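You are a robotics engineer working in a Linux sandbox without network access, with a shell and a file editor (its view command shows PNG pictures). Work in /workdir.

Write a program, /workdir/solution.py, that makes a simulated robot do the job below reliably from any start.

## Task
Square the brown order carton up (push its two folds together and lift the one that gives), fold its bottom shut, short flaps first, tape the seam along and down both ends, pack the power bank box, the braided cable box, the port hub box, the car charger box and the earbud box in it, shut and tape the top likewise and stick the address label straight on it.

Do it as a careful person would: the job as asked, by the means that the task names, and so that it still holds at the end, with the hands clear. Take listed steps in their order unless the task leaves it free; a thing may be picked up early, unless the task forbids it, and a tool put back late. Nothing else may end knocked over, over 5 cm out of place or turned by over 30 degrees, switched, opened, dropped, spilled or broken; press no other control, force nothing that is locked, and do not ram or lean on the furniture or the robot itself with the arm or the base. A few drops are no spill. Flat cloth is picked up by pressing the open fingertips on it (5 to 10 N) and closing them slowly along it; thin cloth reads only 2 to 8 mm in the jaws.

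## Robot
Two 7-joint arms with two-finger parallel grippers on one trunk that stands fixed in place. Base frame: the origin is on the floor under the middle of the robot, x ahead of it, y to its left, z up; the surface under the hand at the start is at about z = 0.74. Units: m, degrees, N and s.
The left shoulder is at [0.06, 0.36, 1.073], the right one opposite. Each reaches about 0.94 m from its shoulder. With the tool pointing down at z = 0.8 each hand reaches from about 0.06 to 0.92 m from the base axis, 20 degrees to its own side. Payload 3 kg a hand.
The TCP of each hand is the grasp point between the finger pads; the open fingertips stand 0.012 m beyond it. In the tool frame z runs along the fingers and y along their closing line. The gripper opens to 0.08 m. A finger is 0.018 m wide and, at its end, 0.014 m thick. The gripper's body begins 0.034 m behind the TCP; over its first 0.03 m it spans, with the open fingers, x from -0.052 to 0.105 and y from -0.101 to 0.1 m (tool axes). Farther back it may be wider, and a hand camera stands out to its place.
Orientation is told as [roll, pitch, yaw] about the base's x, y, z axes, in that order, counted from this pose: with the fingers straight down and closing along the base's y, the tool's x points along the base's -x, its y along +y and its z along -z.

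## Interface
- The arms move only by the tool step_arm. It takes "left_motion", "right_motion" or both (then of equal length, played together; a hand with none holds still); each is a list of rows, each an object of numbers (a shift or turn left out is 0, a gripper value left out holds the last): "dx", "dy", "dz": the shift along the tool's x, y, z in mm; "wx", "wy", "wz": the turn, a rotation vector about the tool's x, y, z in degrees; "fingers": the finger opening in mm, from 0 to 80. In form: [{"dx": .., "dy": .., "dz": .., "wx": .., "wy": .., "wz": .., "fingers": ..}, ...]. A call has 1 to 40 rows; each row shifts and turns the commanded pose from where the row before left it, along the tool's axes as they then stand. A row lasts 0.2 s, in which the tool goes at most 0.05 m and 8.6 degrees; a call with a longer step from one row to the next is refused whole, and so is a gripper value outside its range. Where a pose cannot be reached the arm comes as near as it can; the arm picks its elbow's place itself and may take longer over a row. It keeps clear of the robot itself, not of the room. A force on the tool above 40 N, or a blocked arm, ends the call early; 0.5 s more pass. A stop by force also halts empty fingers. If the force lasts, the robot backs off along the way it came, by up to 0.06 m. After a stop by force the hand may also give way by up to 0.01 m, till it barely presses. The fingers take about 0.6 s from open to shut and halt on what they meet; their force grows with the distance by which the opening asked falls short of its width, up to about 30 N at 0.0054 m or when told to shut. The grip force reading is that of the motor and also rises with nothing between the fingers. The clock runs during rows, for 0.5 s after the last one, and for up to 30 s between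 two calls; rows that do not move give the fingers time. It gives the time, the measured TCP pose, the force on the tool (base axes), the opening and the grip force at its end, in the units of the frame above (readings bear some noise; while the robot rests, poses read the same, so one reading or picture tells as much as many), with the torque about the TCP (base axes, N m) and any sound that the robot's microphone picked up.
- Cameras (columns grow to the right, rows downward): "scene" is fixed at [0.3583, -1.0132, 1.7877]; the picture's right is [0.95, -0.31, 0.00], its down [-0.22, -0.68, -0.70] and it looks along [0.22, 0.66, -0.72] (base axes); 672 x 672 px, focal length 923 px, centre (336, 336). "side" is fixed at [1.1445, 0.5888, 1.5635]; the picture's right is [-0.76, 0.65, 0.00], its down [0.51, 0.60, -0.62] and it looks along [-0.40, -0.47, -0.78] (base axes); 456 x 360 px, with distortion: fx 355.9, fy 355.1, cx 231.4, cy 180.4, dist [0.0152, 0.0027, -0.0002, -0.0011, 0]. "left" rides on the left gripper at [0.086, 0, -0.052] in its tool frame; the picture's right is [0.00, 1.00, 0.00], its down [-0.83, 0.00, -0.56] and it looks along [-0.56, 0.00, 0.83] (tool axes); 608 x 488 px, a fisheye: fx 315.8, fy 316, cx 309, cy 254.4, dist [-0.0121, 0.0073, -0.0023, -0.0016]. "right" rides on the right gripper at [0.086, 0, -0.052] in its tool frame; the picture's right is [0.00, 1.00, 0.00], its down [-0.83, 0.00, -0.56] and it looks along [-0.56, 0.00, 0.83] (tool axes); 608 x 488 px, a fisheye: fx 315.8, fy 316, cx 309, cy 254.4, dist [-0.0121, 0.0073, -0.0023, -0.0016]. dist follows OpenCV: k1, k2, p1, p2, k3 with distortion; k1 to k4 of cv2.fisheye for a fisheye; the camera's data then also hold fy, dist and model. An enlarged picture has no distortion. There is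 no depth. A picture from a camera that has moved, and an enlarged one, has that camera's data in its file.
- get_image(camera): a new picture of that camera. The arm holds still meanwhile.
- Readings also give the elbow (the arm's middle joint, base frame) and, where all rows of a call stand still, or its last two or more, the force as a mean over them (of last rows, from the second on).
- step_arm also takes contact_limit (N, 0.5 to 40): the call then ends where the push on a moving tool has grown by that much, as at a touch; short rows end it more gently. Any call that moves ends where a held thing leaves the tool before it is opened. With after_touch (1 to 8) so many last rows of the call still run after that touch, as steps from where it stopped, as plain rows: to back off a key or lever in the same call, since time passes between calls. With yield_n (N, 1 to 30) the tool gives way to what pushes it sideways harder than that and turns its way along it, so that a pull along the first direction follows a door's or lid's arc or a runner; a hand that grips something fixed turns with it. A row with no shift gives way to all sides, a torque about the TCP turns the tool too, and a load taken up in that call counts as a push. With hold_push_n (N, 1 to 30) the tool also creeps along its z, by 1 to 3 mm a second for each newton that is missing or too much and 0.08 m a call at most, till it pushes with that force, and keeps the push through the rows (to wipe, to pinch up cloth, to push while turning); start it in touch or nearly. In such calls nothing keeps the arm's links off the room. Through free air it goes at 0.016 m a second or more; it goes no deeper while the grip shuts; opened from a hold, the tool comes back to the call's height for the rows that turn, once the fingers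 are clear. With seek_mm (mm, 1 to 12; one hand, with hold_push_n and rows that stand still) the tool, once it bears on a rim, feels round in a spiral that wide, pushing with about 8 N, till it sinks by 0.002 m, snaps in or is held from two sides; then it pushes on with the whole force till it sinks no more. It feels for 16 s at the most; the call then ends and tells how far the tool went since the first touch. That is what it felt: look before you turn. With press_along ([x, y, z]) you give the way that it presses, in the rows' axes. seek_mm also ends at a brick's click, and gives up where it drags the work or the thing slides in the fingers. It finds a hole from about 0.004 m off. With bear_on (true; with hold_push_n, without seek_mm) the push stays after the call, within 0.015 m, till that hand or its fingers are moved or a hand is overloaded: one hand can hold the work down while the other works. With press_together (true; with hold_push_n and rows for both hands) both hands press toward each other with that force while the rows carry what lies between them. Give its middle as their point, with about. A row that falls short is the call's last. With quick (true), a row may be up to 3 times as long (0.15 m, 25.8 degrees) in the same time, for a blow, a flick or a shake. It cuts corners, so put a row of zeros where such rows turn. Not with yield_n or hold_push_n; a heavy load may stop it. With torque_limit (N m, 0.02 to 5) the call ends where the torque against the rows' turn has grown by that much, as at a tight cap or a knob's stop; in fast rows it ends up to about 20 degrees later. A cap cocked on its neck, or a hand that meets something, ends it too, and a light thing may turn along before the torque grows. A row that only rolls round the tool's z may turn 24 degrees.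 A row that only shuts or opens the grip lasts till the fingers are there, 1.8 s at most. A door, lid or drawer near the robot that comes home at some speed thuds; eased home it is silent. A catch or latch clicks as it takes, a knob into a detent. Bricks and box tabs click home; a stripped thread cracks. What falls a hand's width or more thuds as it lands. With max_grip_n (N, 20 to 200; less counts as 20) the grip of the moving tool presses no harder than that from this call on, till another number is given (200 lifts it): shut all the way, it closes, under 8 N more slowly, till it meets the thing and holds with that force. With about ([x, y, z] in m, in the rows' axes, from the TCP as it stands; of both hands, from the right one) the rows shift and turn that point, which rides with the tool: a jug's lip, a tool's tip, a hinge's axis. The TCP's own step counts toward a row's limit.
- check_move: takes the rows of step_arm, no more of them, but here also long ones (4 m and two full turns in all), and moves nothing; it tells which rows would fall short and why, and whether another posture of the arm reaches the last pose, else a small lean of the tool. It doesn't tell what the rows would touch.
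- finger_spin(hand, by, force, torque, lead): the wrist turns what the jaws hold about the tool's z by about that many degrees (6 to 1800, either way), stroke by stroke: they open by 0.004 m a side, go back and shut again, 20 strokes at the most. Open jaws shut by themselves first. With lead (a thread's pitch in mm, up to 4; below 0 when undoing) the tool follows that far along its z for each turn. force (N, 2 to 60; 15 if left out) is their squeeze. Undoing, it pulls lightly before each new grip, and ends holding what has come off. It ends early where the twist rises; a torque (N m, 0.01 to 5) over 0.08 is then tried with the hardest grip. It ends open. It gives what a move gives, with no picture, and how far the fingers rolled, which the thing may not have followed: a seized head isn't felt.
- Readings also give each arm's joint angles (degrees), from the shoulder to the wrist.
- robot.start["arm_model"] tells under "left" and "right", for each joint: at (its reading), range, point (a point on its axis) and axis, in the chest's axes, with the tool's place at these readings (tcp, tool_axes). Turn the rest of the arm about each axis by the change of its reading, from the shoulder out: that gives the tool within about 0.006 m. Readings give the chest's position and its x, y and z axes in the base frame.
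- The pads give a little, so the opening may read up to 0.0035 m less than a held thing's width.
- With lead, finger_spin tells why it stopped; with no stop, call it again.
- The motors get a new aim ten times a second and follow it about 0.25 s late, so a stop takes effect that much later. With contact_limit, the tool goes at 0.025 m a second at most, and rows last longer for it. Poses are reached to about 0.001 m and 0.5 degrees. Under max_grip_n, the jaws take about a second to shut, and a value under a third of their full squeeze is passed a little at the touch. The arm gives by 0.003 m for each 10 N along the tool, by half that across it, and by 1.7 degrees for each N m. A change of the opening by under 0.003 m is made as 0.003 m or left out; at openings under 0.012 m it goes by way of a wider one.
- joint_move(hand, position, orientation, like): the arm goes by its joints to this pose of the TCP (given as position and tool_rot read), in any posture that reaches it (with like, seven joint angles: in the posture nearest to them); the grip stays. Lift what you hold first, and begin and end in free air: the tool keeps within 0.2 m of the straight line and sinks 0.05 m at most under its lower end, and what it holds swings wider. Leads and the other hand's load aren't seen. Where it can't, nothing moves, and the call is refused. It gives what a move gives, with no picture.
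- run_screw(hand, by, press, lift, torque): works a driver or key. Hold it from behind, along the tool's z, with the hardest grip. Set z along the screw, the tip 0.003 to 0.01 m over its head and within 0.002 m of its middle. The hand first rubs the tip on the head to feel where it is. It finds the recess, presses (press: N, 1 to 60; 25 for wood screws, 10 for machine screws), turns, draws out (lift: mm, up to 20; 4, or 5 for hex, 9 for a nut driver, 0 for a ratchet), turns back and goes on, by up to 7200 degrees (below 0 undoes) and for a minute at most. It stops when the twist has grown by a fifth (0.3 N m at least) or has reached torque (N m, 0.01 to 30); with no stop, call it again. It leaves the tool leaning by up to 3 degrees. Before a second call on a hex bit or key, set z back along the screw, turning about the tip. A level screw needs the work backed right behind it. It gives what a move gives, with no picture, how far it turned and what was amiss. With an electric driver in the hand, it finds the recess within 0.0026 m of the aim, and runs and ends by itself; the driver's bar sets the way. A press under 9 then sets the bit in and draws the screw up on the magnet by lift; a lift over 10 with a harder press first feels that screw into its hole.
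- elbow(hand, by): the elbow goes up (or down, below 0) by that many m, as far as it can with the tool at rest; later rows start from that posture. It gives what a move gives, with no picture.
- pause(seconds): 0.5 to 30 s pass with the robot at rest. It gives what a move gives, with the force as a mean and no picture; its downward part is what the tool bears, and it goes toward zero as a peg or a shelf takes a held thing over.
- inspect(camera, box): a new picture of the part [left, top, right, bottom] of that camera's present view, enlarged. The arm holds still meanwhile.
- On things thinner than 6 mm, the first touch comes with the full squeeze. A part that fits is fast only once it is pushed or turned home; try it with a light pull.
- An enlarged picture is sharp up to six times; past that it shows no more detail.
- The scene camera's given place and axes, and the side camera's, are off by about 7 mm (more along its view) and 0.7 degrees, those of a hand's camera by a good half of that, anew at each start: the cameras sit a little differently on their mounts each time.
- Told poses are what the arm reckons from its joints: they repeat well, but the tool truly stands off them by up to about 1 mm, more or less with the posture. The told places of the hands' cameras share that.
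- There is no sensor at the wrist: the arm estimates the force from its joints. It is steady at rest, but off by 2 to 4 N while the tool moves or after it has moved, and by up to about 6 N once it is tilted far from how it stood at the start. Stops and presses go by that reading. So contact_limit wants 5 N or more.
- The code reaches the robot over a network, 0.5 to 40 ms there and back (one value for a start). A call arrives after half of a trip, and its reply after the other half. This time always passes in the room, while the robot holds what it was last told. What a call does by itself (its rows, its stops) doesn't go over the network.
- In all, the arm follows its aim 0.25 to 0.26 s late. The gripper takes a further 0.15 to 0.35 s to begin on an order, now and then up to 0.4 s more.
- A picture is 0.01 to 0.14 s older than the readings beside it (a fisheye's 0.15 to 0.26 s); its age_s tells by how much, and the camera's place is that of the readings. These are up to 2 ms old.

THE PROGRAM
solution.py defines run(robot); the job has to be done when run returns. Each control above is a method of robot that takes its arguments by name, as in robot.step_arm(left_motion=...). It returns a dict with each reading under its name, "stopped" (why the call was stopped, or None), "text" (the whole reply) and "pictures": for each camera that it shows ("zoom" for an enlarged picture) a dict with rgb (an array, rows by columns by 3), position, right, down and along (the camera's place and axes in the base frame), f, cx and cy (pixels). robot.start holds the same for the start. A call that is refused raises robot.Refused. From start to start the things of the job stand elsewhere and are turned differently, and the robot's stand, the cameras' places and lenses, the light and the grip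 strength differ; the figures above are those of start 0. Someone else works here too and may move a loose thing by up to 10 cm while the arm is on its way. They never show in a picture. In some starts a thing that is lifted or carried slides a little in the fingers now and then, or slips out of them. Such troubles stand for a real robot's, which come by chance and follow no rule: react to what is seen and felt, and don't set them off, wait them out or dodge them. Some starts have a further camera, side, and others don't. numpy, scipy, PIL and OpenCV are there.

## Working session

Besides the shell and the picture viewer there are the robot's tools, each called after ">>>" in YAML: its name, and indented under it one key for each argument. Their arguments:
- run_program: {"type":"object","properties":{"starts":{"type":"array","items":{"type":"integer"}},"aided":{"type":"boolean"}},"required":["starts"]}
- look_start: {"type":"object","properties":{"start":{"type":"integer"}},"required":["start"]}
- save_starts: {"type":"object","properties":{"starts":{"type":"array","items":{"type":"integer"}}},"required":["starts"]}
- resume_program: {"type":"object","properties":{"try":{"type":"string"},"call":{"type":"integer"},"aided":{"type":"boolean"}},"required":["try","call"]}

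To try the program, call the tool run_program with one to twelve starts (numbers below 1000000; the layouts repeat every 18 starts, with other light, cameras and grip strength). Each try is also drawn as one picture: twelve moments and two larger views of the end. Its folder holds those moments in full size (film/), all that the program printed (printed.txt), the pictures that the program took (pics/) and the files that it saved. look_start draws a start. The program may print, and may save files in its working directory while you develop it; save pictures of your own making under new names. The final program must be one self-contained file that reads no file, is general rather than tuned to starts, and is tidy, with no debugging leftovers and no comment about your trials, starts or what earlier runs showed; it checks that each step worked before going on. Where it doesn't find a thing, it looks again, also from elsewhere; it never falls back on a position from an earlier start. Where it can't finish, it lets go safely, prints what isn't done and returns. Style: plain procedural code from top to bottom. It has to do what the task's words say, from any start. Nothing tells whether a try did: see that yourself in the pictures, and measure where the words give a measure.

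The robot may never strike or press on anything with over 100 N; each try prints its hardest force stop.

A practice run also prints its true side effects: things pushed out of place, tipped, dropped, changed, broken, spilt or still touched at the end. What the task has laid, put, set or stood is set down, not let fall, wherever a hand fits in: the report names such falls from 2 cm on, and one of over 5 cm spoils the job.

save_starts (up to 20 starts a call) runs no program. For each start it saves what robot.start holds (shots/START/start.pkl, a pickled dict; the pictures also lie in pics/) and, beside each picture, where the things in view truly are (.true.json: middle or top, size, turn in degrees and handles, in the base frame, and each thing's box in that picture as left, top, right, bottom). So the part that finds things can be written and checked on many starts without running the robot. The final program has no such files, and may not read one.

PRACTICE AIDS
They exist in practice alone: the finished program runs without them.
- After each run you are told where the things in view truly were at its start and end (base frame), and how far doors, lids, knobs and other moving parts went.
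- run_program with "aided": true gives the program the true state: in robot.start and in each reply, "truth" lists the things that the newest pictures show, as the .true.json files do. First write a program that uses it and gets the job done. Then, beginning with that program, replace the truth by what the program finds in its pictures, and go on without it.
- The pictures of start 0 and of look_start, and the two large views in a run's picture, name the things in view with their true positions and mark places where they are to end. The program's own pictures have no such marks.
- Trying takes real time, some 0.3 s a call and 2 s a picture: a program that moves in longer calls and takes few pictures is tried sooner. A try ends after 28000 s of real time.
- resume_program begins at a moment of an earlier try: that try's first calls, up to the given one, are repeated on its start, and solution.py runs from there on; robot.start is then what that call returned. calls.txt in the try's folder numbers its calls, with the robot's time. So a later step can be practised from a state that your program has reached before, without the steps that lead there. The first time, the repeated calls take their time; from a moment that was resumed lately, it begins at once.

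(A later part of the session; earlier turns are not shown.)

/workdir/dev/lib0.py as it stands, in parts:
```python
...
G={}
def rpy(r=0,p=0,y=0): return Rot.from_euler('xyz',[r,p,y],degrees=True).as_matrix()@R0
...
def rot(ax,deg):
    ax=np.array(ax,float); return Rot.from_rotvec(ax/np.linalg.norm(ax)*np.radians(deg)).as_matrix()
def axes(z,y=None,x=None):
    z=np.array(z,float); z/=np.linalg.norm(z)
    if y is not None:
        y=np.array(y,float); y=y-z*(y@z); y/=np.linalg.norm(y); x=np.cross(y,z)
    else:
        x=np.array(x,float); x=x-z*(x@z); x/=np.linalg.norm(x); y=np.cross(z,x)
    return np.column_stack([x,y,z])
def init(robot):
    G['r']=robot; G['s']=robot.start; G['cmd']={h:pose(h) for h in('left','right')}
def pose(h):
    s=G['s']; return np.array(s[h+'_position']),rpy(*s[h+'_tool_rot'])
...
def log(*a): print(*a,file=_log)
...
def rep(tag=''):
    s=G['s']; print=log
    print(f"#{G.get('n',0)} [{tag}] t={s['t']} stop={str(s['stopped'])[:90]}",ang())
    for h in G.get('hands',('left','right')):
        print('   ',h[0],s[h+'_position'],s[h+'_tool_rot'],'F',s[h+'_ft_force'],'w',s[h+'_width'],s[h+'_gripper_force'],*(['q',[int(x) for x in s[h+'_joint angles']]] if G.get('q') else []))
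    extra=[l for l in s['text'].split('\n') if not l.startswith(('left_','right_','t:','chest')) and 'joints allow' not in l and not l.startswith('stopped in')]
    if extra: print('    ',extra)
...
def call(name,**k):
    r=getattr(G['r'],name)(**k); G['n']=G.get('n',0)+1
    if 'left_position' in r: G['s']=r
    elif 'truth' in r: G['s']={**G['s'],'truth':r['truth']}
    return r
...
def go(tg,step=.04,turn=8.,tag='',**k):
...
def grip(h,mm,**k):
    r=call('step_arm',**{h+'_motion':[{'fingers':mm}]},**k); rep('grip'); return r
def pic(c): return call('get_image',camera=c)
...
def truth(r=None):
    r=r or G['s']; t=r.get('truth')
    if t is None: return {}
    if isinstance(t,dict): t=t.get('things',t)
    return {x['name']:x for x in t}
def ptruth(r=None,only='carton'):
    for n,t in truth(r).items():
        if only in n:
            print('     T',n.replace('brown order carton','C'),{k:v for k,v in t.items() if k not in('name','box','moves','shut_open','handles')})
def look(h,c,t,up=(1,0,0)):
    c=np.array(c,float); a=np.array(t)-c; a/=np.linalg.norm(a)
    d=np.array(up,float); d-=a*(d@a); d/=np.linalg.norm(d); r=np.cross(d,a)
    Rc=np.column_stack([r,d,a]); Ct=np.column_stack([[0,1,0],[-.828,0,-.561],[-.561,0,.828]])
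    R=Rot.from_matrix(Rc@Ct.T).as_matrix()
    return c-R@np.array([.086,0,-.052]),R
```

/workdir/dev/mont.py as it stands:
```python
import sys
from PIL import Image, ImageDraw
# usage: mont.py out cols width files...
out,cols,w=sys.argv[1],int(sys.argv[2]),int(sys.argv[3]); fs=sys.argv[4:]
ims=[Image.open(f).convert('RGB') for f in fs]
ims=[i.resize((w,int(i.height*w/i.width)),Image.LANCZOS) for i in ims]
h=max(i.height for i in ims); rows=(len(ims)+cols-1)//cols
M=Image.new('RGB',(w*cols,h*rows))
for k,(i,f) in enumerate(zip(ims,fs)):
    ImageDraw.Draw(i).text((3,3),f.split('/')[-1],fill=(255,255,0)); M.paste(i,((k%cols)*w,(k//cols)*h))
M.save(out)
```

```bash
cd /workdir; cat $(ls -d runs/* | tail -1)/log.txt | sed 's/ w 0.*//; s/[bflr][BT]=[-0-9.]* //g'
```

```text
#1 [a] t=3.5 stop=None bW=178.0 lW=2.0 C=[0.73, 0.09, 0.742] y-90.0 t0
    l [0.7303, 0.2374, 0.7691] [0.0, 0.1, -89.9] F [0.9, 1.1, 0.6]
    r [0.7302, -0.2379, 0.7705] [0.0, -0.2, 89.9] F [-1.5, -0.7, 1.6]
#3 [] t=4.5 stop=None bW=178.0 lW=2.0 rB=-0.0
    l [0.73, 0.2334, 0.7534] [0.0, 0.1, -89.8] F [0.2, 1.7, 0.7]
    r [0.7297, -0.2329, 0.7533] [0.0, -0.2, 89.9] F [-0.6, 0.8, -0.7]
#4 [a2] t=6.2 stop=None bW=178.0 lW=2.0 rB=-0.0
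    l [0.7311, 0.2284, 0.7531] [-0.1, 1.0, -90.0] F [-0.3, 29.7, 3.6]
    r [0.7309, -0.2285, 0.7533] [0.1, 0.6, 89.8] F [-2.4, -28.9, 2.6]
#5 [a6] t=7.5 stop=None bW=174.1 lW=5.9 rB=-0.0
    l [0.731, 0.2285, 0.753] [-0.2, 1.0, -89.9] F [-0.6, 29.8, 3.9]
    r [0.7317, -0.2279, 0.7657] [0.1, 0.7, 89.9] F [-1.4, -28.3, 2.5]
#6 [a12] t=9.0 stop=None bW=168.0 lW=12.0 rB=-0.0
    l [0.731, 0.2288, 0.7529] [-0.2, 0.7, -90.0] F [-0.7, 22.7, 3.3]
    r [0.731, -0.2252, 0.7846] [0.1, 0.5, 89.8] F [-0.4, -20.8, 3.7]
#7 [a20] t=10.9 stop=None bW=160.1 lW=19.9 rB=-0.0
    l [0.7304, 0.2294, 0.7525] [-0.2, 0.5, -90.0] F [-0.1, 14.7, 1.6]
    r [0.7313, -0.2187, 0.8083] [0.0, 0.2, 89.8] F [-0.9, -12.4, 2.8]
#8 [a30] t=13.0 stop=None bW=149.5 lW=30.5 rB=-0.0
    l [0.7298, 0.23, 0.7523] [-0.1, 0.4, -89.9] F [-0.4, 11.0, -0.1]
    r [0.7307, -0.2051, 0.8385] [-0.1, 0.1, 89.9] F [0.6, -9.5, 4.4]
#9 [a40] t=15.1 stop=None bW=139.5 lW=40.5 rB=-0.0
    l [0.7297, 0.2302, 0.7523] [0.0, 0.4, -89.9] F [0.1, 10.4, -0.3]
    r [0.7308, -0.1879, 0.8642] [0.1, 0.0, 89.9] F [-0.3, -8.2, 3.3]
#13 [a40] t=15.9 stop=None bW=140.3 lW=39.7 rW=39.7 C=[0.73, 0.091, 0.742] y-90.0 t0
    l [0.73, 0.231, 0.7522] [0.0, 0.2, -89.9] F [-0.1, 4.0, -1.1]
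    r [0.7307, -0.1891, 0.8624] [0.1, -0.1, 89.9] F [-0.2, -3.4, 0.5]
#14 [a30] t=18.0 stop=None bW=150.1 lW=29.9 rW=29.9 C=[0.73, 0.091, 0.742] y-90.0 t0
    l [0.73, 0.2308, 0.7525] [0.0, 0.2, -90.0] F [-0.4, 3.9, -0.1]
    r [0.7298, -0.2059, 0.8368] [0.0, -0.1, 89.9] F [0.1, -2.2, 1.8]
#15 [a20] t=20.1 stop=None bW=160.1 lW=19.9 rW=19.9 C=[0.73, 0.091, 0.742] y-90.0 t0
    l [0.73, 0.2296, 0.753] [0.0, 0.1, -90.0] F [-0.5, 3.3, 0.5]
    r [0.73, -0.2189, 0.8081] [0.0, -0.1, 89.9] F [-2.1, -1.9, 0.9]
#16 [a10] t=22.2 stop=None bW=170.2 lW=9.8 rW=9.8 C=[0.73, 0.09, 0.742] y-90.0 t0
    l [0.73, 0.2292, 0.7532] [0.0, 0.1, -89.9] F [0.0, 1.8, -0.3]
    r [0.7298, -0.2266, 0.7772] [0.0, -0.1, 89.9] F [-0.4, -1.7, 0.5]
#17 [a10] t=23.3 stop=None bW=172.2 lW=7.8 rW=7.8 C=[0.73, 0.09, 0.742] y-90.0 t0
    l [0.7298, 0.2385, 0.7534] [0.0, 0.1, -89.9] F [0.4, 1.6, -0.3]
    r [0.7294, -0.2367, 0.7776] [0.0, -0.2, 89.9] F [-1.3, -0.8, 1.4]
#19 [] t=33.8 stop=None bW=172.2 lW=7.8 rW=7.8 C=[0.73, 0.09, 0.742] y-90.0 t0
    l [0.7299, 0.2385, 0.7533] [0.0, 0.1, -89.9] F [0.4, 1.5, -0.3]
    r [0.7294, -0.2366, 0.7776] [0.0, -0.2, 89.9] F [-1.3, -0.8, 1.4]
```

```bash
cd /workdir; cat > dev/e1.py <<'E'
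def run(robot):
    init(robot)
    RL,RR=rpy(0,0,-90),rpy(0,0,90)
    go({'left':[([.73,.24,.85],RL,60),([.73,.238,.77],RL)],'right':[([.73,-.24,.85],RR,60),([.73,-.238,.77],RR)]},tag='a')
    pic('scene')
    zl=zr=.7535
    go({'left':([.73,.233,zl],RL),'right':([.73,-.233,zr],RR)},step=.01)
    def both(a,d,sh=0,ro=0,th=0):
        ar,r=np.radians(a),np.radians(ro)
        B=np.array([.73,-.04-sh,.7437]); A=B+.26*np.array([0,np.cos(r),np.sin(r)]); C=B+.18*np.array([0,-np.cos(ar-r),np.sin(ar-r)])
        u=(C-A)/np.linalg.norm(C-A); R=rot([1,0,0],-th)
        o=.004*np.sin(ar/2)
        return {'left':(A+(d-o)*u*[1,1,ro>0]+R@[0,.009,.0098],R@RL),'right':(C-(d-o)*u*[1,1,ro>0]+[0,-.009,.0035],RR)}
    for x in ((2,.017),(6,.017),(12,.012),(20,.007),(30,.005),(40,.004)):
        r=both(*x); go(r,step=.006,tag=f'a{x}')
    pic('scene')
    for x in ((42,.004,.08),(55,.004,.10,3,20),(70,.004,.10,8,30),(80,.004,.1,12,35),(90,.004,.1,16,40),(100,.004,.1,20,45),(110,.004,.1,25,50),(120,.004,.1,30,52)):
        go(both(*x),step=.01,turn=3,tag=f'a{x}')
        if x[0] in(90,120): pic('scene');pic('side');pic('left')
    for x in ((110,.002,.1,25,50),(100,.002,.1,20,45),(90,.002,.1,14,40),(80,.002,.1,8,35),(70,.002,.1,3,28),(60,.002,.1,0,20),(50,0,.1,0,15)):
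        go(both(*x),step=.01,turn=3,tag=f'a{x}')
    pic('scene')
    call('pause',seconds=10); rep()
E
cat dev/lib0.py dev/e1.py > solution.py
```

```text
(no output)
```

>>> run_program:
  starts: [11]
  aided: true

```text
start 11: the program ran to its end; ended at 42 s after 33 calls; force stops 0; side effects: order carton right is still touched; picture: runs/010_start11/film.png
truly, at the start (base frame, m): brown order carton middle [0.73, 0.09, 0.742], turned -90.0 degrees; power bank box middle [0.825, 0.285, 0.758], turned 1.0 degrees; brown order carton inside top [0.685, 0.09, 0.833], turned -90.0 degrees; braided cable box middle [0.83, 0.372, 0.753], turned -1.0 degrees; port hub box middle [0.81, -0.28, 0.754], turned 1.0 degrees; car charger box middle [0.68, 0.372, 0.758], turned -2.0 degrees; earbud box middle [0.685, 0.285, 0.759], turned 2.0 degrees; address label middle [0.815, -0.405, 0.815], turned -90.0 degrees; brown order carton left bottom flap middle [0.638, 0.13, 0.749], turned to 0.0 degrees (shut 90.0, open 0.0); brown order carton back bottom flap middle [0.634, -0.09, 0.752], turned to 0.0 degrees (shut 90.0, open 0.0); brown order carton right bottom flap middle [0.638, -0.13, 0.745], turned to -0.0 degrees (shut 90.0, open 0.0); brown order carton front bottom flap middle [0.634, 0.09, 0.742], turned to 0.0 degrees (shut 90.0, open 0.0); brown order carton back wall middle [0.73, -0.09, 0.752], turned to 178.0 degrees (shut 90.0, open 0.0); brown order carton left wall middle [0.73, 0.13, 0.749], turned to 2.0 degrees (shut 90.0, open 0.0); brown order carton back top flap middle [0.826, -0.09, 0.752], turned to 0.0 degrees (shut 90.0, open 0.0); red tape gun middle [0.646, -0.416, 0.769], turned 92.0 degrees
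truly, at the end (base frame, m): brown order carton middle [0.729, -0.011, 0.742], turned -90.0 degrees; power bank box middle [0.825, 0.285, 0.758], turned 1.0 degrees; brown order carton inside top [0.685, -0.011, 0.833], turned -90.0 degrees; braided cable box middle [0.83, 0.372, 0.753], turned -1.0 degrees; port hub box middle [0.81, -0.28, 0.754], turned 1.0 degrees; car charger box middle [0.68, 0.372, 0.758], turned -2.0 degrees; earbud box middle [0.685, 0.287, 0.759], turned 2.0 degrees; address label middle [0.815, -0.405, 0.815], turned -90.0 degrees; brown order carton left wall middle [0.729, 0.064, 0.815], turned to 51.1 degrees (shut 90.0, open 0.0); brown order carton right wall middle [0.729, -0.199, 0.813], turned to 51.1 degrees (shut 90.0, open 0.0); brown order carton left top flap middle [0.822, 0.064, 0.815], turned to 0.0 degrees (shut 90.0, open 0.0); brown order carton left bottom flap middle [0.637, 0.064, 0.815], turned to 0.0 degrees (shut 90.0, open 0.0); brown order carton right top flap middle [0.821, -0.199, 0.812], turned to -0.0 degrees (shut 90.0, open 0.0); brown order carton right bottom flap middle [0.637, -0.199, 0.812], turned to -0.0 degrees (shut 90.0, open 0.0); brown order carton back wall middle [0.729, -0.124, 0.886], turned to 128.9 degrees (shut 90.0, open 0.0); brown order carton back top flap middle [0.825, -0.124, 0.886], turned to 0.0 degrees (shut 90.0, open 0.0)
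truly, parts that move: brown order carton left bottom flap turns from 90 (shut) to 0 (open) degrees: 0 at the start, 0 to 0 on the way, 0 at the end; brown order carton back bottom flap turns from 90 (shut) to 0 (open) degrees: 0 at the start, 0 to 0 on the way, 0 at the end; brown order carton right bottom flap turns from 90 (shut) to 0 (open) degrees: -0 at the start, -0 to -0 on the way, -0 at the end; brown order carton front bottom flap turns from 90 (shut) to 0 (open) degrees: 0 at the start, 0 to 0 on the way, 0 at the end; brown order carton back wall turns from 90 (shut) to 0 (open) degrees: 178 at the start, 57.9 to 178 on the way, 128.9 at the end; brown order carton left wall turns from 90 (shut) to 0 (open) degrees: 2 at the start, 2 to 122.1 on the way, 51.1 at the end; brown order carton back top flap turns from 90 (shut) to 0 (open) degrees: 0 at the start, 0 to 0 on the way, 0 at the end; brown order carton left top flap turns from 90 (shut) to 0 (open) degrees: 0 at the start, 0 to 0 on the way, 0 at the end
```

```bash
cd /workdir; cat $(ls -d runs/* | tail -1)/log.txt | sed 's/ w 0.*//; s/[bflr][BT]=[-0-9.]* //g' | tail -n +22
```

```text
#9 [a(40, 0.004)] t=13.3 stop=None bW=139.7 lW=40.4 rB=-0.0
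    l [0.7297, 0.2305, 0.7528] [0.0, 0.2, -89.8] F [0.1, 8.9, 1.0]
    r [0.7307, -0.1879, 0.8637] [0.0, 0.1, 90.0] F [-0.7, -5.5, 2.7]
#11 [a(42, 0.004, 0.08)] t=15.4 stop=None bW=137.3 lW=42.7 rB=-0.0
    l [0.7299, 0.1504, 0.7529] [-0.1, 0.3, -89.9] F [0.2, 10.1, 0.2]
    r [0.7303, -0.2632, 0.8691] [-0.1, 0.1, 90.0] F [-1.6, -6.1, 3.1]
#12 [a(55, 0.004, 0.1, 3, 20)] t=17.3 stop=None bW=124.2 lW=55.8 rB=-0.0
    l [0.7299, 0.1326, 0.7626] [0.1, -19.8, -90.0] F [0.6, 7.4, -1.7]
    r [0.7301, -0.2598, 0.8897] [0.0, 0.1, 90.0] F [-1.6, -5.1, 3.5]
#13 [a(70, 0.004, 0.1, 8, 30)] t=18.6 stop=None bW=108.2 lW=71.8 rB=-0.0
    l [0.7295, 0.1293, 0.7828] [0.2, -29.7, -90.1] F [0.1, 4.8, -2.7]
    r [0.7298, -0.233, 0.9057] [0.0, 0.1, 90.0] F [-0.1, -2.0, 1.4]
#14 [a(80, 0.004, 0.1, 12, 35)] t=19.5 stop=None bW=97.6 lW=82.4 rB=-0.0
    l [0.7294, 0.1265, 0.8008] [-0.1, -34.9, -90.0] F [-0.2, 3.3, -0.3]
    r [0.7298, -0.215, 0.9134] [-0.1, 0.0, 89.9] F [-2.2, -2.5, 1.6]
#15 [a(90, 0.004, 0.1, 16, 40)] t=20.4 stop=None bW=87.9 lW=92.1 rB=-0.0
    l [0.7303, 0.1223, 0.8173] [-0.2, -39.7, -90.0] F [0.1, 4.0, -1.8]
    r [0.73, -0.1975, 0.9195] [-0.1, 0.0, 89.9] F [-2.0, -1.8, 0.7]
#19 [a(100, 0.004, 0.1, 20, 45)] t=21.4 stop=None bW=77.9 lW=102.1 rW=102.1 C=[0.73, -0.02, 0.787] y-90.0 t20
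    l [0.7298, 0.1169, 0.8327] [0.0, -44.8, -90.1] F [0.9, 3.6, -0.1]
    r [0.7301, -0.1791, 0.9241] [-0.1, 0.0, 89.9] F [-1.3, -1.2, 0.7]
#20 [a(110, 0.004, 0.1, 25, 50)] t=22.6 stop=None bW=68.1 lW=111.9 rW=111.9 C=[0.73, -0.024, 0.797] y-90.0 t25
    l [0.7297, 0.1097, 0.8524] [0.1, -49.9, -90.0] F [0.0, 4.5, -0.9]
    r [0.7298, -0.1634, 0.9261] [-0.1, 0.0, 89.9] F [-2.5, -1.8, 0.8]
#21 [a(120, 0.004, 0.1, 30, 52)] t=23.7 stop=None bW=57.9 lW=122.1 rW=122.1 C=[0.73, -0.029, 0.806] y-90.0 t30
    l [0.7299, 0.099, 0.8719] [0.1, -51.7, -90.1] F [0.9, 4.8, -1.1]
    r [0.7296, -0.1482, 0.9266] [-0.1, 0.0, 89.9] F [-1.6, -0.7, 0.4]
#25 [a(110, 0.002, 0.1, 25, 50)] t=24.9 stop=None bW=69.3 lW=110.7 rW=110.7 C=[0.73, -0.022, 0.796] y-90.0 t25
    l [0.7298, 0.1111, 0.8516] [-0.1, -49.9, -89.9] F [0.9, 3.6, -1.1]
    r [0.7302, -0.1658, 0.9268] [-0.1, 0.0, 90.0] F [-0.4, -0.9, -0.6]
#26 [a(100, 0.002, 0.1, 20, 45)] t=26.0 stop=None bW=79.0 lW=101.0 rW=101.0 C=[0.73, -0.018, 0.785] y-90.0 t20
    l [0.7298, 0.1193, 0.832] [0.1, -45.2, -90.1] F [0.5, 3.2, -0.9]
    r [0.7299, -0.1808, 0.9249] [-0.1, 0.0, 89.9] F [0.3, -0.5, 1.1]
#27 [a(90, 0.002, 0.1, 14, 40)] t=27.1 stop=None bW=89.1 lW=90.9 rW=90.9 C=[0.73, -0.014, 0.772] y-90.0 t14
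    l [0.7299, 0.1274, 0.8072] [0.1, -40.0, -90.0] F [0.8, 4.4, -0.6]
    r [0.7303, -0.193, 0.9224] [-0.1, 0.0, 89.9] F [-0.2, -0.5, 1.4]
#28 [a(80, 0.002, 0.1, 8, 35)] t=28.2 stop=None bW=98.4 lW=81.6 rW=81.6 C=[0.73, -0.013, 0.759] y-90.0 t8
    l [0.7299, 0.1313, 0.783] [-0.3, -34.3, -89.8] F [-1.4, 3.6, 1.8]
    r [0.7297, -0.2047, 0.9183] [-0.1, 0.0, 89.9] F [-0.9, -1.2, 0.9]
#29 [a(70, 0.002, 0.1, 3, 28)] t=29.3 stop=None bW=111.0 lW=69.0 rW=69.0 C=[0.729, -0.013, 0.742] y-90.0 t0
    l [0.7309, 0.1335, 0.7648] [-0.1, -26.3, -89.5] F [-1.0, 1.6, 7.9]
    r [0.7296, -0.2197, 0.913] [-0.1, 0.0, 89.9] F [-1.3, -2.5, -0.1]
#30 [a(60, 0.002, 0.1, 0, 20)] t=30.4 stop=None bW=117.8 lW=62.2 rW=62.2 C=[0.729, -0.012, 0.742] y-90.0 t0
    l [0.7307, 0.1331, 0.7545] [0.0, -19.6, -90.0] F [-3.4, 4.6, 12.5]
    r [0.7297, -0.2387, 0.903] [-0.1, 0.0, 89.9] F [-1.3, -1.2, 1.7]
#31 [a(50, 0, 0.1, 0, 15)] t=31.7 stop=None bW=128.7 lW=51.3 rW=51.3 C=[0.729, -0.012, 0.742] y-90.0 t0
    l [0.7302, 0.132, 0.7541] [0.0, -15.2, -89.8] F [-0.1, 0.0, 5.7]
    r [0.73, -0.2661, 0.8853] [-0.1, -0.1, 89.9] F [-0.2, -0.2, 1.0]
#33 [] t=42.3 stop=None bW=128.9 lW=51.1 rW=51.1 C=[0.729, -0.011, 0.742] y-90.0 t0
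    l [0.7302, 0.132, 0.7541] [0.0, -15.2, -89.8] F [-0.3, -0.3, 5.7]
    r [0.73, -0.2662, 0.8849] [-0.1, 0.0, 89.9] F [-0.2, -0.3, 1.4]
```

```bash
cd /workdir; cat > dev/e1.py <<'E'
def run(robot):
    init(robot)
    p,R=pose('right')
    go({'right':(p+[0,-.08,0],R)},step=.01,tag='rel')
    call('pause',seconds=10); rep()
    p,R=pose('left')
    go({'left':(p+[0,.02,.15],R)},step=.02,tag='rel')
    pic('scene')
    call('pause',seconds=10); rep()
E
cat dev/lib0.py dev/e1.py > solution.py; P=runs/010_start11/pics; ls $P | grep png | tr '\n' ' '; python3 dev/mont.py v/a.png 3 500 $(ls $P/*.png | tail -7 | head -6)
```

```text
000_left.png 000_right.png 000_scene.png 000_side.png 002_scene.png 011_scene.png 018_scene.png 019_side.png 020_left.png 024_scene.png 025_side.png 026_left.png 035_scene.png 
```

>>> resume_program:
  try: "010_start11"
  call: 33
  aided: true

```text
start 11: the program ran to its end; ended at 68 s after 5 calls; force stops 0; side effects: none; picture: runs/011_start11/film.png
truly, at the start (base frame, m): brown order carton middle [0.73, 0.09, 0.742], turned -90.0 degrees; power bank box middle [0.825, 0.285, 0.758], turned 1.0 degrees; brown order carton inside top [0.685, 0.09, 0.833], turned -90.0 degrees; braided cable box middle [0.83, 0.372, 0.753], turned -1.0 degrees; port hub box middle [0.81, -0.28, 0.754], turned 1.0 degrees; car charger box middle [0.68, 0.372, 0.758], turned -2.0 degrees; earbud box middle [0.685, 0.285, 0.759], turned 2.0 degrees; address label middle [0.815, -0.405, 0.815], turned -90.0 degrees; brown order carton left bottom flap middle [0.638, 0.13, 0.749], turned to 0.0 degrees (shut 90.0, open 0.0); brown order carton back bottom flap middle [0.634, -0.09, 0.752], turned to 0.0 degrees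 (shut 90.0, open 0.0); brown order carton right bottom flap middle [0.638, -0.13, 0.745], turned to -0.0 degrees (shut 90.0, open 0.0); brown order carton front bottom flap middle [0.634, 0.09, 0.742], turned to 0.0 degrees (shut 90.0, open 0.0); brown order carton back wall middle [0.73, -0.09, 0.752], turned to 178.0 degrees (shut 90.0, open 0.0); brown order carton left wall middle [0.73, 0.13, 0.749], turned to 2.0 degrees (shut 90.0, open 0.0); brown order carton back top flap middle [0.826, -0.09, 0.752], turned to 0.0 degrees (shut 90.0, open 0.0); red tape gun middle [0.646, -0.416, 0.769], turned 92.0 degrees
truly, at the end (base frame, m): brown order carton middle [0.729, -0.011, 0.742], turned -90.0 degrees; power bank box middle [0.825, 0.285, 0.758], turned 1.0 degrees; brown order carton inside top [0.685, -0.011, 0.833], turned -90.0 degrees; braided cable box middle [0.83, 0.372, 0.753], turned -1.0 degrees; port hub box middle [0.81, -0.28, 0.754], turned 1.0 degrees; car charger box middle [0.68, 0.372, 0.758], turned -2.0 degrees; earbud box middle [0.685, 0.287, 0.759], turned 2.0 degrees; address label middle [0.815, -0.405, 0.815], turned -90.0 degrees; brown order carton left wall middle [0.729, 0.054, 0.806], turned to 42.9 degrees (shut 90.0, open 0.0); red tape gun middle [0.646, -0.416, 0.769], turned 92.0 degrees; brown order carton right wall middle [0.729, -0.209, 0.804], turned to 42.9 degrees (shut 90.0, open 0.0); brown order carton left top flap middle [0.822, 0.054, 0.806], turned to 0.0 degrees (shut 90.0, open 0.0); brown order carton left bottom flap middle [0.637, 0.054, 0.806], turned to 0.0 degrees (shut 90.0, open 0.0); label feeder middle [0.841, -0.405, 0.777], turned -90.0 degrees; brown order carton right top flap middle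 [0.821, -0.209, 0.804], turned to -0.0 degrees (shut 90.0, open 0.0); brown order carton right bottom flap middle [0.637, -0.208, 0.804], turned to -0.0 degrees (shut 90.0, open 0.0)
truly, parts that move: brown order carton left bottom flap turns from 90 (shut) to 0 (open) degrees: 0 at the start, 0 to 0 on the way, 0 at the end; brown order carton back bottom flap turns from 90 (shut) to 0 (open) degrees: 0 at the start, 0 to 0 on the way, 0 at the end; brown order carton right bottom flap turns from 90 (shut) to 0 (open) degrees: -0 at the start, -0 to -0 on the way, -0 at the end; brown order carton front bottom flap turns from 90 (shut) to 0 (open) degrees: 0 at the start, 0 to 0.1 on the way, 0.1 at the end; brown order carton back wall turns from 90 (shut) to 0 (open) degrees: 178 at the start, 57.9 to 178 on the way, 137.1 at the end; brown order carton left wall turns from 90 (shut) to 0 (open) degrees: 2 at the start, 2 to 122.1 on the way, 42.9 at the end; brown order carton back top flap turns from 90 (shut) to 0 (open) degrees: 0 at the start, 0 to 0 on the way, 0 at the end; brown order carton left top flap turns from 90 (shut) to 0 (open) degrees: 0 at the start, 0 to 0 on the way, 0 at the end
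```

```bash
cd /workdir; cat $(ls -d runs/* | tail -1)/log.txt | sed 's/ w 0.*//; s/[bflr][BT]=[-0-9.]* //g'
```

```text
#1 [rel] t=44.4 stop=None lW=42.9 C=[0.729, -0.011, 0.742] y-90.0 t0
    l [0.7303, 0.132, 0.7539] [0.0, -15.2, -89.8] F [-0.5, -0.3, 6.0]
    r [0.7292, -0.346, 0.8854] [-0.1, -0.1, 89.9] F [-0.9, 0.5, 0.7]
#2 [] t=54.9 stop=None lW=42.9 C=[0.729, -0.011, 0.742] y-90.0 t0
    l [0.7303, 0.132, 0.7539] [0.0, -15.2, -89.8] F [-0.3, -0.5, 5.8]
    r [0.7293, -0.3459, 0.8853] [-0.1, 0.0, 89.9] F [-0.9, 0.5, 0.6]
#3 [rel] t=57.0 stop=None bW=137.1 lW=42.9 C=[0.729, -0.011, 0.742] y-90.0 t0
    l [0.7297, 0.1531, 0.8994] [0.0, -15.1, -89.9] F [0.8, 2.1, 0.8]
    r [0.7297, -0.3457, 0.885] [-0.1, 0.0, 89.9] F [-0.4, 0.9, 0.7]
#5 [] t=67.5 stop=None bW=137.1 lW=42.9 rB=-0.0
    l [0.7299, 0.1531, 0.8994] [0.0, -15.1, -89.9] F [1.0, 2.0, 1.4]
    r [0.7296, -0.3457, 0.8851] [-0.1, 0.0, 89.9] F [-0.5, 0.9, 0.7]
```

View /workdir/v/a.png

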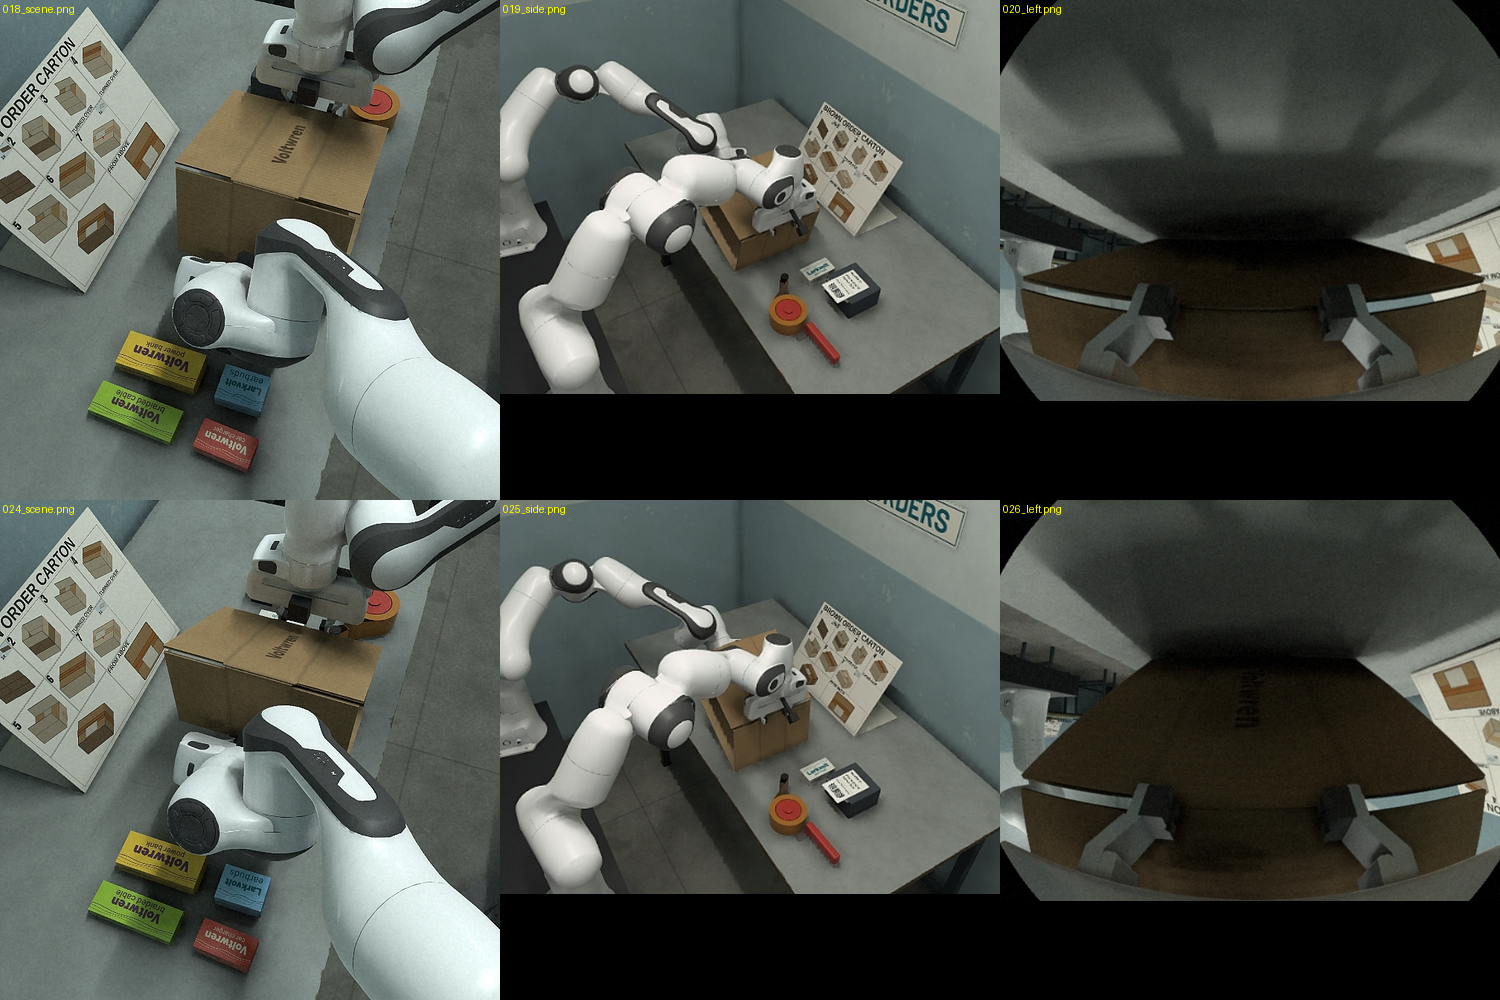

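```bash
cd /workdir
cat >> dev/lib0.py <<'E'
def gunR(pitch,beta=90):
    """columns u,v,w(tool z) of the gun with forward f; pitch>0 = nose down/forward"""
    b=np.radians(beta); f=np.array([np.cos(b),-np.sin(b),0]); n=np.array([0,0,1.]); p=np.radians(pitch)
    f,n=f*np.cos(p)-n*np.sin(p),n*np.cos(p)+f*np.sin(p)
    u=.643*f-.766*n; v=-.766*f-.643*n
    return Rot.from_matrix(np.column_stack([u,v,np.cross(n,f)])).as_matrix()
E
cat > dev/e1.py <<'E'
RO=np.array([.181,.032,0])
def gun(roller,pitch):
    R=gunR(pitch); return (np.array(roller)-R@RO,R)
def run(robot):
    init(robot); G['q']=1; G['hands']=['right']
    u=np.array([np.cos(np.radians(92)),np.sin(np.radians(92)),0]); R=axes([0,0,-1],x=u)
    h=np.array([.667,-.509,.769])+u*.055
    go({'left':([.55,.45,1.1],rpy()),'right':(h+[0,0,.1],R,45)})
    go({'right':(h,R)},step=.02)
    call('pause',seconds=1);rep()
    grip('right',0)
    pic('right')
    go({'right':(h+[0,0,.15],R)},step=.015)
    call('pause',seconds=1);rep(); ptruth(only='gun'); log(G['s']['right_moment'])
    pic('right');pic('scene'); log(truth().get('red tape gun'))
    go({'right':gun([.73,-.15,.82],10)},step=.02,turn=5)
    pic('scene');log(truth().get('red tape gun'))
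    go({'left':look('left',[.60,.2,.92],[.73,-.05,.78],(0,0,1))})
    pic('left');log(truth().get('red tape gun'))
E
cat dev/lib0.py dev/e1.py > solution.py
```

```text
(no output)
```

>>> run_program:
  starts: [11]
  aided: true

```text
start 11: the program ran to its end; ended at 21 s after 13 calls; force stops 1, the hardest at 40 N; side effects: order gun is still touched; picture: runs/012_start11/film.png
truly, at the start (base frame, m): brown order carton middle [0.73, 0.09, 0.742], turned -90.0 degrees; power bank box middle [0.825, 0.285, 0.758], turned 1.0 degrees; brown order carton inside top [0.685, 0.09, 0.833], turned -90.0 degrees; braided cable box middle [0.83, 0.372, 0.753], turned -1.0 degrees; port hub box middle [0.81, -0.28, 0.754], turned 1.0 degrees; car charger box middle [0.68, 0.372, 0.758], turned -2.0 degrees; earbud box middle [0.685, 0.285, 0.759], turned 2.0 degrees; address label middle [0.815, -0.405, 0.815], turned -90.0 degrees; brown order carton left bottom flap middle [0.638, 0.13, 0.749], turned to 0.0 degrees (shut 90.0, open 0.0); brown order carton back bottom flap middle [0.634, -0.09, 0.752], turned to 0.0 degrees (shut 90.0, open 0.0); brown order carton right bottom flap middle [0.638, -0.13, 0.745], turned to -0.0 degrees (shut 90.0, open 0.0); brown order carton front bottom flap middle [0.634, 0.09, 0.742], turned to 0.0 degrees (shut 90.0, open 0.0); brown order carton back wall middle [0.73, -0.09, 0.752], turned to 178.0 degrees (shut 90.0, open 0.0); brown order carton left wall middle [0.73, 0.13, 0.749], turned to 2.0 degrees (shut 90.0, open 0.0); brown order carton back top flap middle [0.826, -0.09, 0.752], turned to 0.0 degrees (shut 90.0, open 0.0); red tape gun middle [0.646, -0.416, 0.769], turned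 92.0 degrees
truly, at the end (base frame, m): brown order carton middle [0.73, 0.09, 0.742], turned -90.0 degrees; power bank box middle [0.825, 0.285, 0.758], turned 1.0 degrees; brown order carton inside top [0.685, 0.09, 0.833], turned -90.0 degrees; braided cable box middle [0.83, 0.372, 0.753], turned -1.0 degrees; port hub box middle [0.81, -0.28, 0.754], turned 1.0 degrees; car charger box middle [0.68, 0.372, 0.758], turned -2.0 degrees; earbud box middle [0.685, 0.285, 0.759], turned 2.0 degrees; address label middle [0.815, -0.405, 0.815], turned -90.0 degrees; red tape gun middle [0.742, -0.121, 0.967], turned -90.0 degrees; brown order carton left bottom flap middle [0.638, 0.13, 0.749], turned to 0.0 degrees (shut 90.0, open 0.0); brown order carton front bottom flap middle [0.634, 0.09, 0.742], turned to 0.0 degrees (shut 90.0, open 0.0); brown order carton left wall middle [0.73, 0.13, 0.749], turned to 2.0 degrees (shut 90.0, open 0.0); brown order carton back wall middle [0.73, -0.09, 0.752], turned to 178.0 degrees (shut 90.0, open 0.0); brown order carton left top flap middle [0.822, 0.13, 0.749], turned to 0.0 degrees (shut 90.0, open 0.0); brown order carton front top flap middle [0.826, 0.09, 0.742], turned to 0.0 degrees (shut 90.0, open 0.0); brown order carton back top flap middle [0.826, -0.09, 0.752], turned to 0.0 degrees (shut 90.0, open 0.0)
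truly, parts that move: brown order carton left bottom flap turns from 90 (shut) to 0 (open) degrees: 0 at the start, 0 to 0 on the way, 0 at the end; brown order carton back bottom flap turns from 90 (shut) to 0 (open) degrees: 0 at the start, 0 to 0 on the way, 0 at the end; brown order carton right bottom flap turns from 90 (shut) to 0 (open) degrees: -0 at the start, -0 to -0 on the way, -0 at the end; brown order carton front bottom flap turns from 90 (shut) to 0 (open) degrees: 0 at the start, 0 to 0 on the way, 0 at the end; brown order carton back wall turns from 90 (shut) to 0 (open) degrees: 178 at the start, 178 to 178 on the way, 178 at the end; brown order carton left wall turns from 90 (shut) to 0 (open) degrees: 2 at the start, 2 to 2 on the way, 2 at the end; brown order carton back top flap turns from 90 (shut) to 0 (open) degrees: 0 at the start, 0 to 0 on the way, 0 at the end; brown order carton front top flap turns from 90 (shut) to 0 (open) degrees: 0 at the start, 0 to 0 on the way, 0 at the end
     T red tape gun {'centre': [0.647, -0.417, 0.908], 'size': [0.307, 0.125, 0.058], 'yaw': 92.0, 'tilt': 0, 'foot_top_z': [0.878, 0.938]}
```

```bash
cd /workdir; cat > dev/last.sh <<'E'
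R=$(ls -d /workdir/runs/* | tail -1)
if [ "$1" = p ]; then shift; N=${1:-6}; python3 /workdir/dev/mont.py /workdir/v/a.png ${2:-3} ${3:-500} $(ls $R/pics/*.png | grep -v /000_ | tail -$N); else cat $R/log.txt; fi
E
sh dev/last.sh | sed 's/[bflr][BTW]=[-0-9.]* //g; s/C=.*//'; sh dev/last.sh p 6
```

```text
#1 [] t=2.8 stop=None 
    r [0.6645, -0.4545, 0.8688] [0.0, 0.0, -88.1] F [-1.5, -1.4, 0.7] w 0.045 0.1 q [3, 27, -12, 113, 9, 40, 73]
#2 [] t=4.5 stop=stopped in row 5 (right hand): the force on the tool passed its limit at 40 N (the reading 
    r [0.6653, -0.4545, 0.7793] [0.4, -0.1, -88.0] F [-1.2, 1.0, -0.4] w 0.045 0.0 q [1, 37, -10, 111, 12, 30, 70]
     ['stops so far: 1, the hardest at 40 N']
#3 [] t=6.0 stop=None 
    r [0.6652, -0.4544, 0.7795] [0.3, 0.0, -88.0] F [-1.4, 1.1, -0.7] w 0.045 0.2 q [1, 37, -10, 111, 12, 31, 70]
     ['stops so far: 1, the hardest at 40 N']
#4 [grip] t=7.6 stop=None 
    r [0.665, -0.4545, 0.7796] [0.1, 0.0, -88.1] F [-1.9, 1.4, 1.7] w 0.022 25.9 q [1, 37, -10, 111, 12, 31, 71]
     ['stops so far: 1, the hardest at 40 N']
#6 [] t=10.2 stop=None 
    r [0.6659, -0.4543, 0.9187] [-0.3, -0.2, -88.0] F [-1.5, -1.4, -4.2] w 0.022 26.2 q [5, 22, -14, 112, 7, 46, 74]
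     ['stops so far: 1, the hardest at 40 N']
#7 [] t=11.7 stop=None 
    r [0.6659, -0.4544, 0.9189] [-0.3, -0.2, -88.0] F [-1.1, -0.9, -3.4] w 0.022 26.4 q [5, 22, -14, 112, 7, 46, 74]
     ['stops so far: 1, the hardest at 40 N']
[-0.21, -0.11, -0.01]
{'name': 'red tape gun', 'centre': [0.647, -0.417, 0.908], 'size': [0.307, 0.125, 0.058], 'yaw': 92.0, 'tilt': 0, 'foot_top_z': [0.878, 0.938], 'handles': [[0.668, -0.509, 0.909]]}
#10 [] t=18.2 stop=None 
    r [0.7312, -0.0868, 0.9918] [-89.4, -60.0, 89.2] F [0.4, 0.5, -4.9] w 0.022 26.0 q [88, 99, -83, 117, 12, -29, 58]
     ['stops so far: 1, the hardest at 40 N']
{'name': 'red tape gun', 'centre': [0.742, -0.121, 0.967], 'size': [0.307, 0.125, 0.058], 'yaw': -90.0, 'tilt': 90, 'foot_top_z': [0.803, 1.131], 'handles': [[0.742, -0.059, 1.039]]}
#12 [] t=20.7 stop=None 
    r [0.7312, -0.0867, 0.9921] [-89.5, -59.9, 89.3] F [-0.8, -0.2, -5.0] w 0.022 26.0 q [88, 99, -83, 117, 12, -29, 58]
     ['stops so far: 1, the hardest at 40 N']
{'name': 'red tape gun', 'centre': [0.742, -0.121, 0.967], 'size': [0.307, 0.125, 0.058], 'yaw': -90.0, 'tilt': 90, 'foot_top_z': [0.803, 1.131], 'handles': [[0.742, -0.059, 1.039]]}
```

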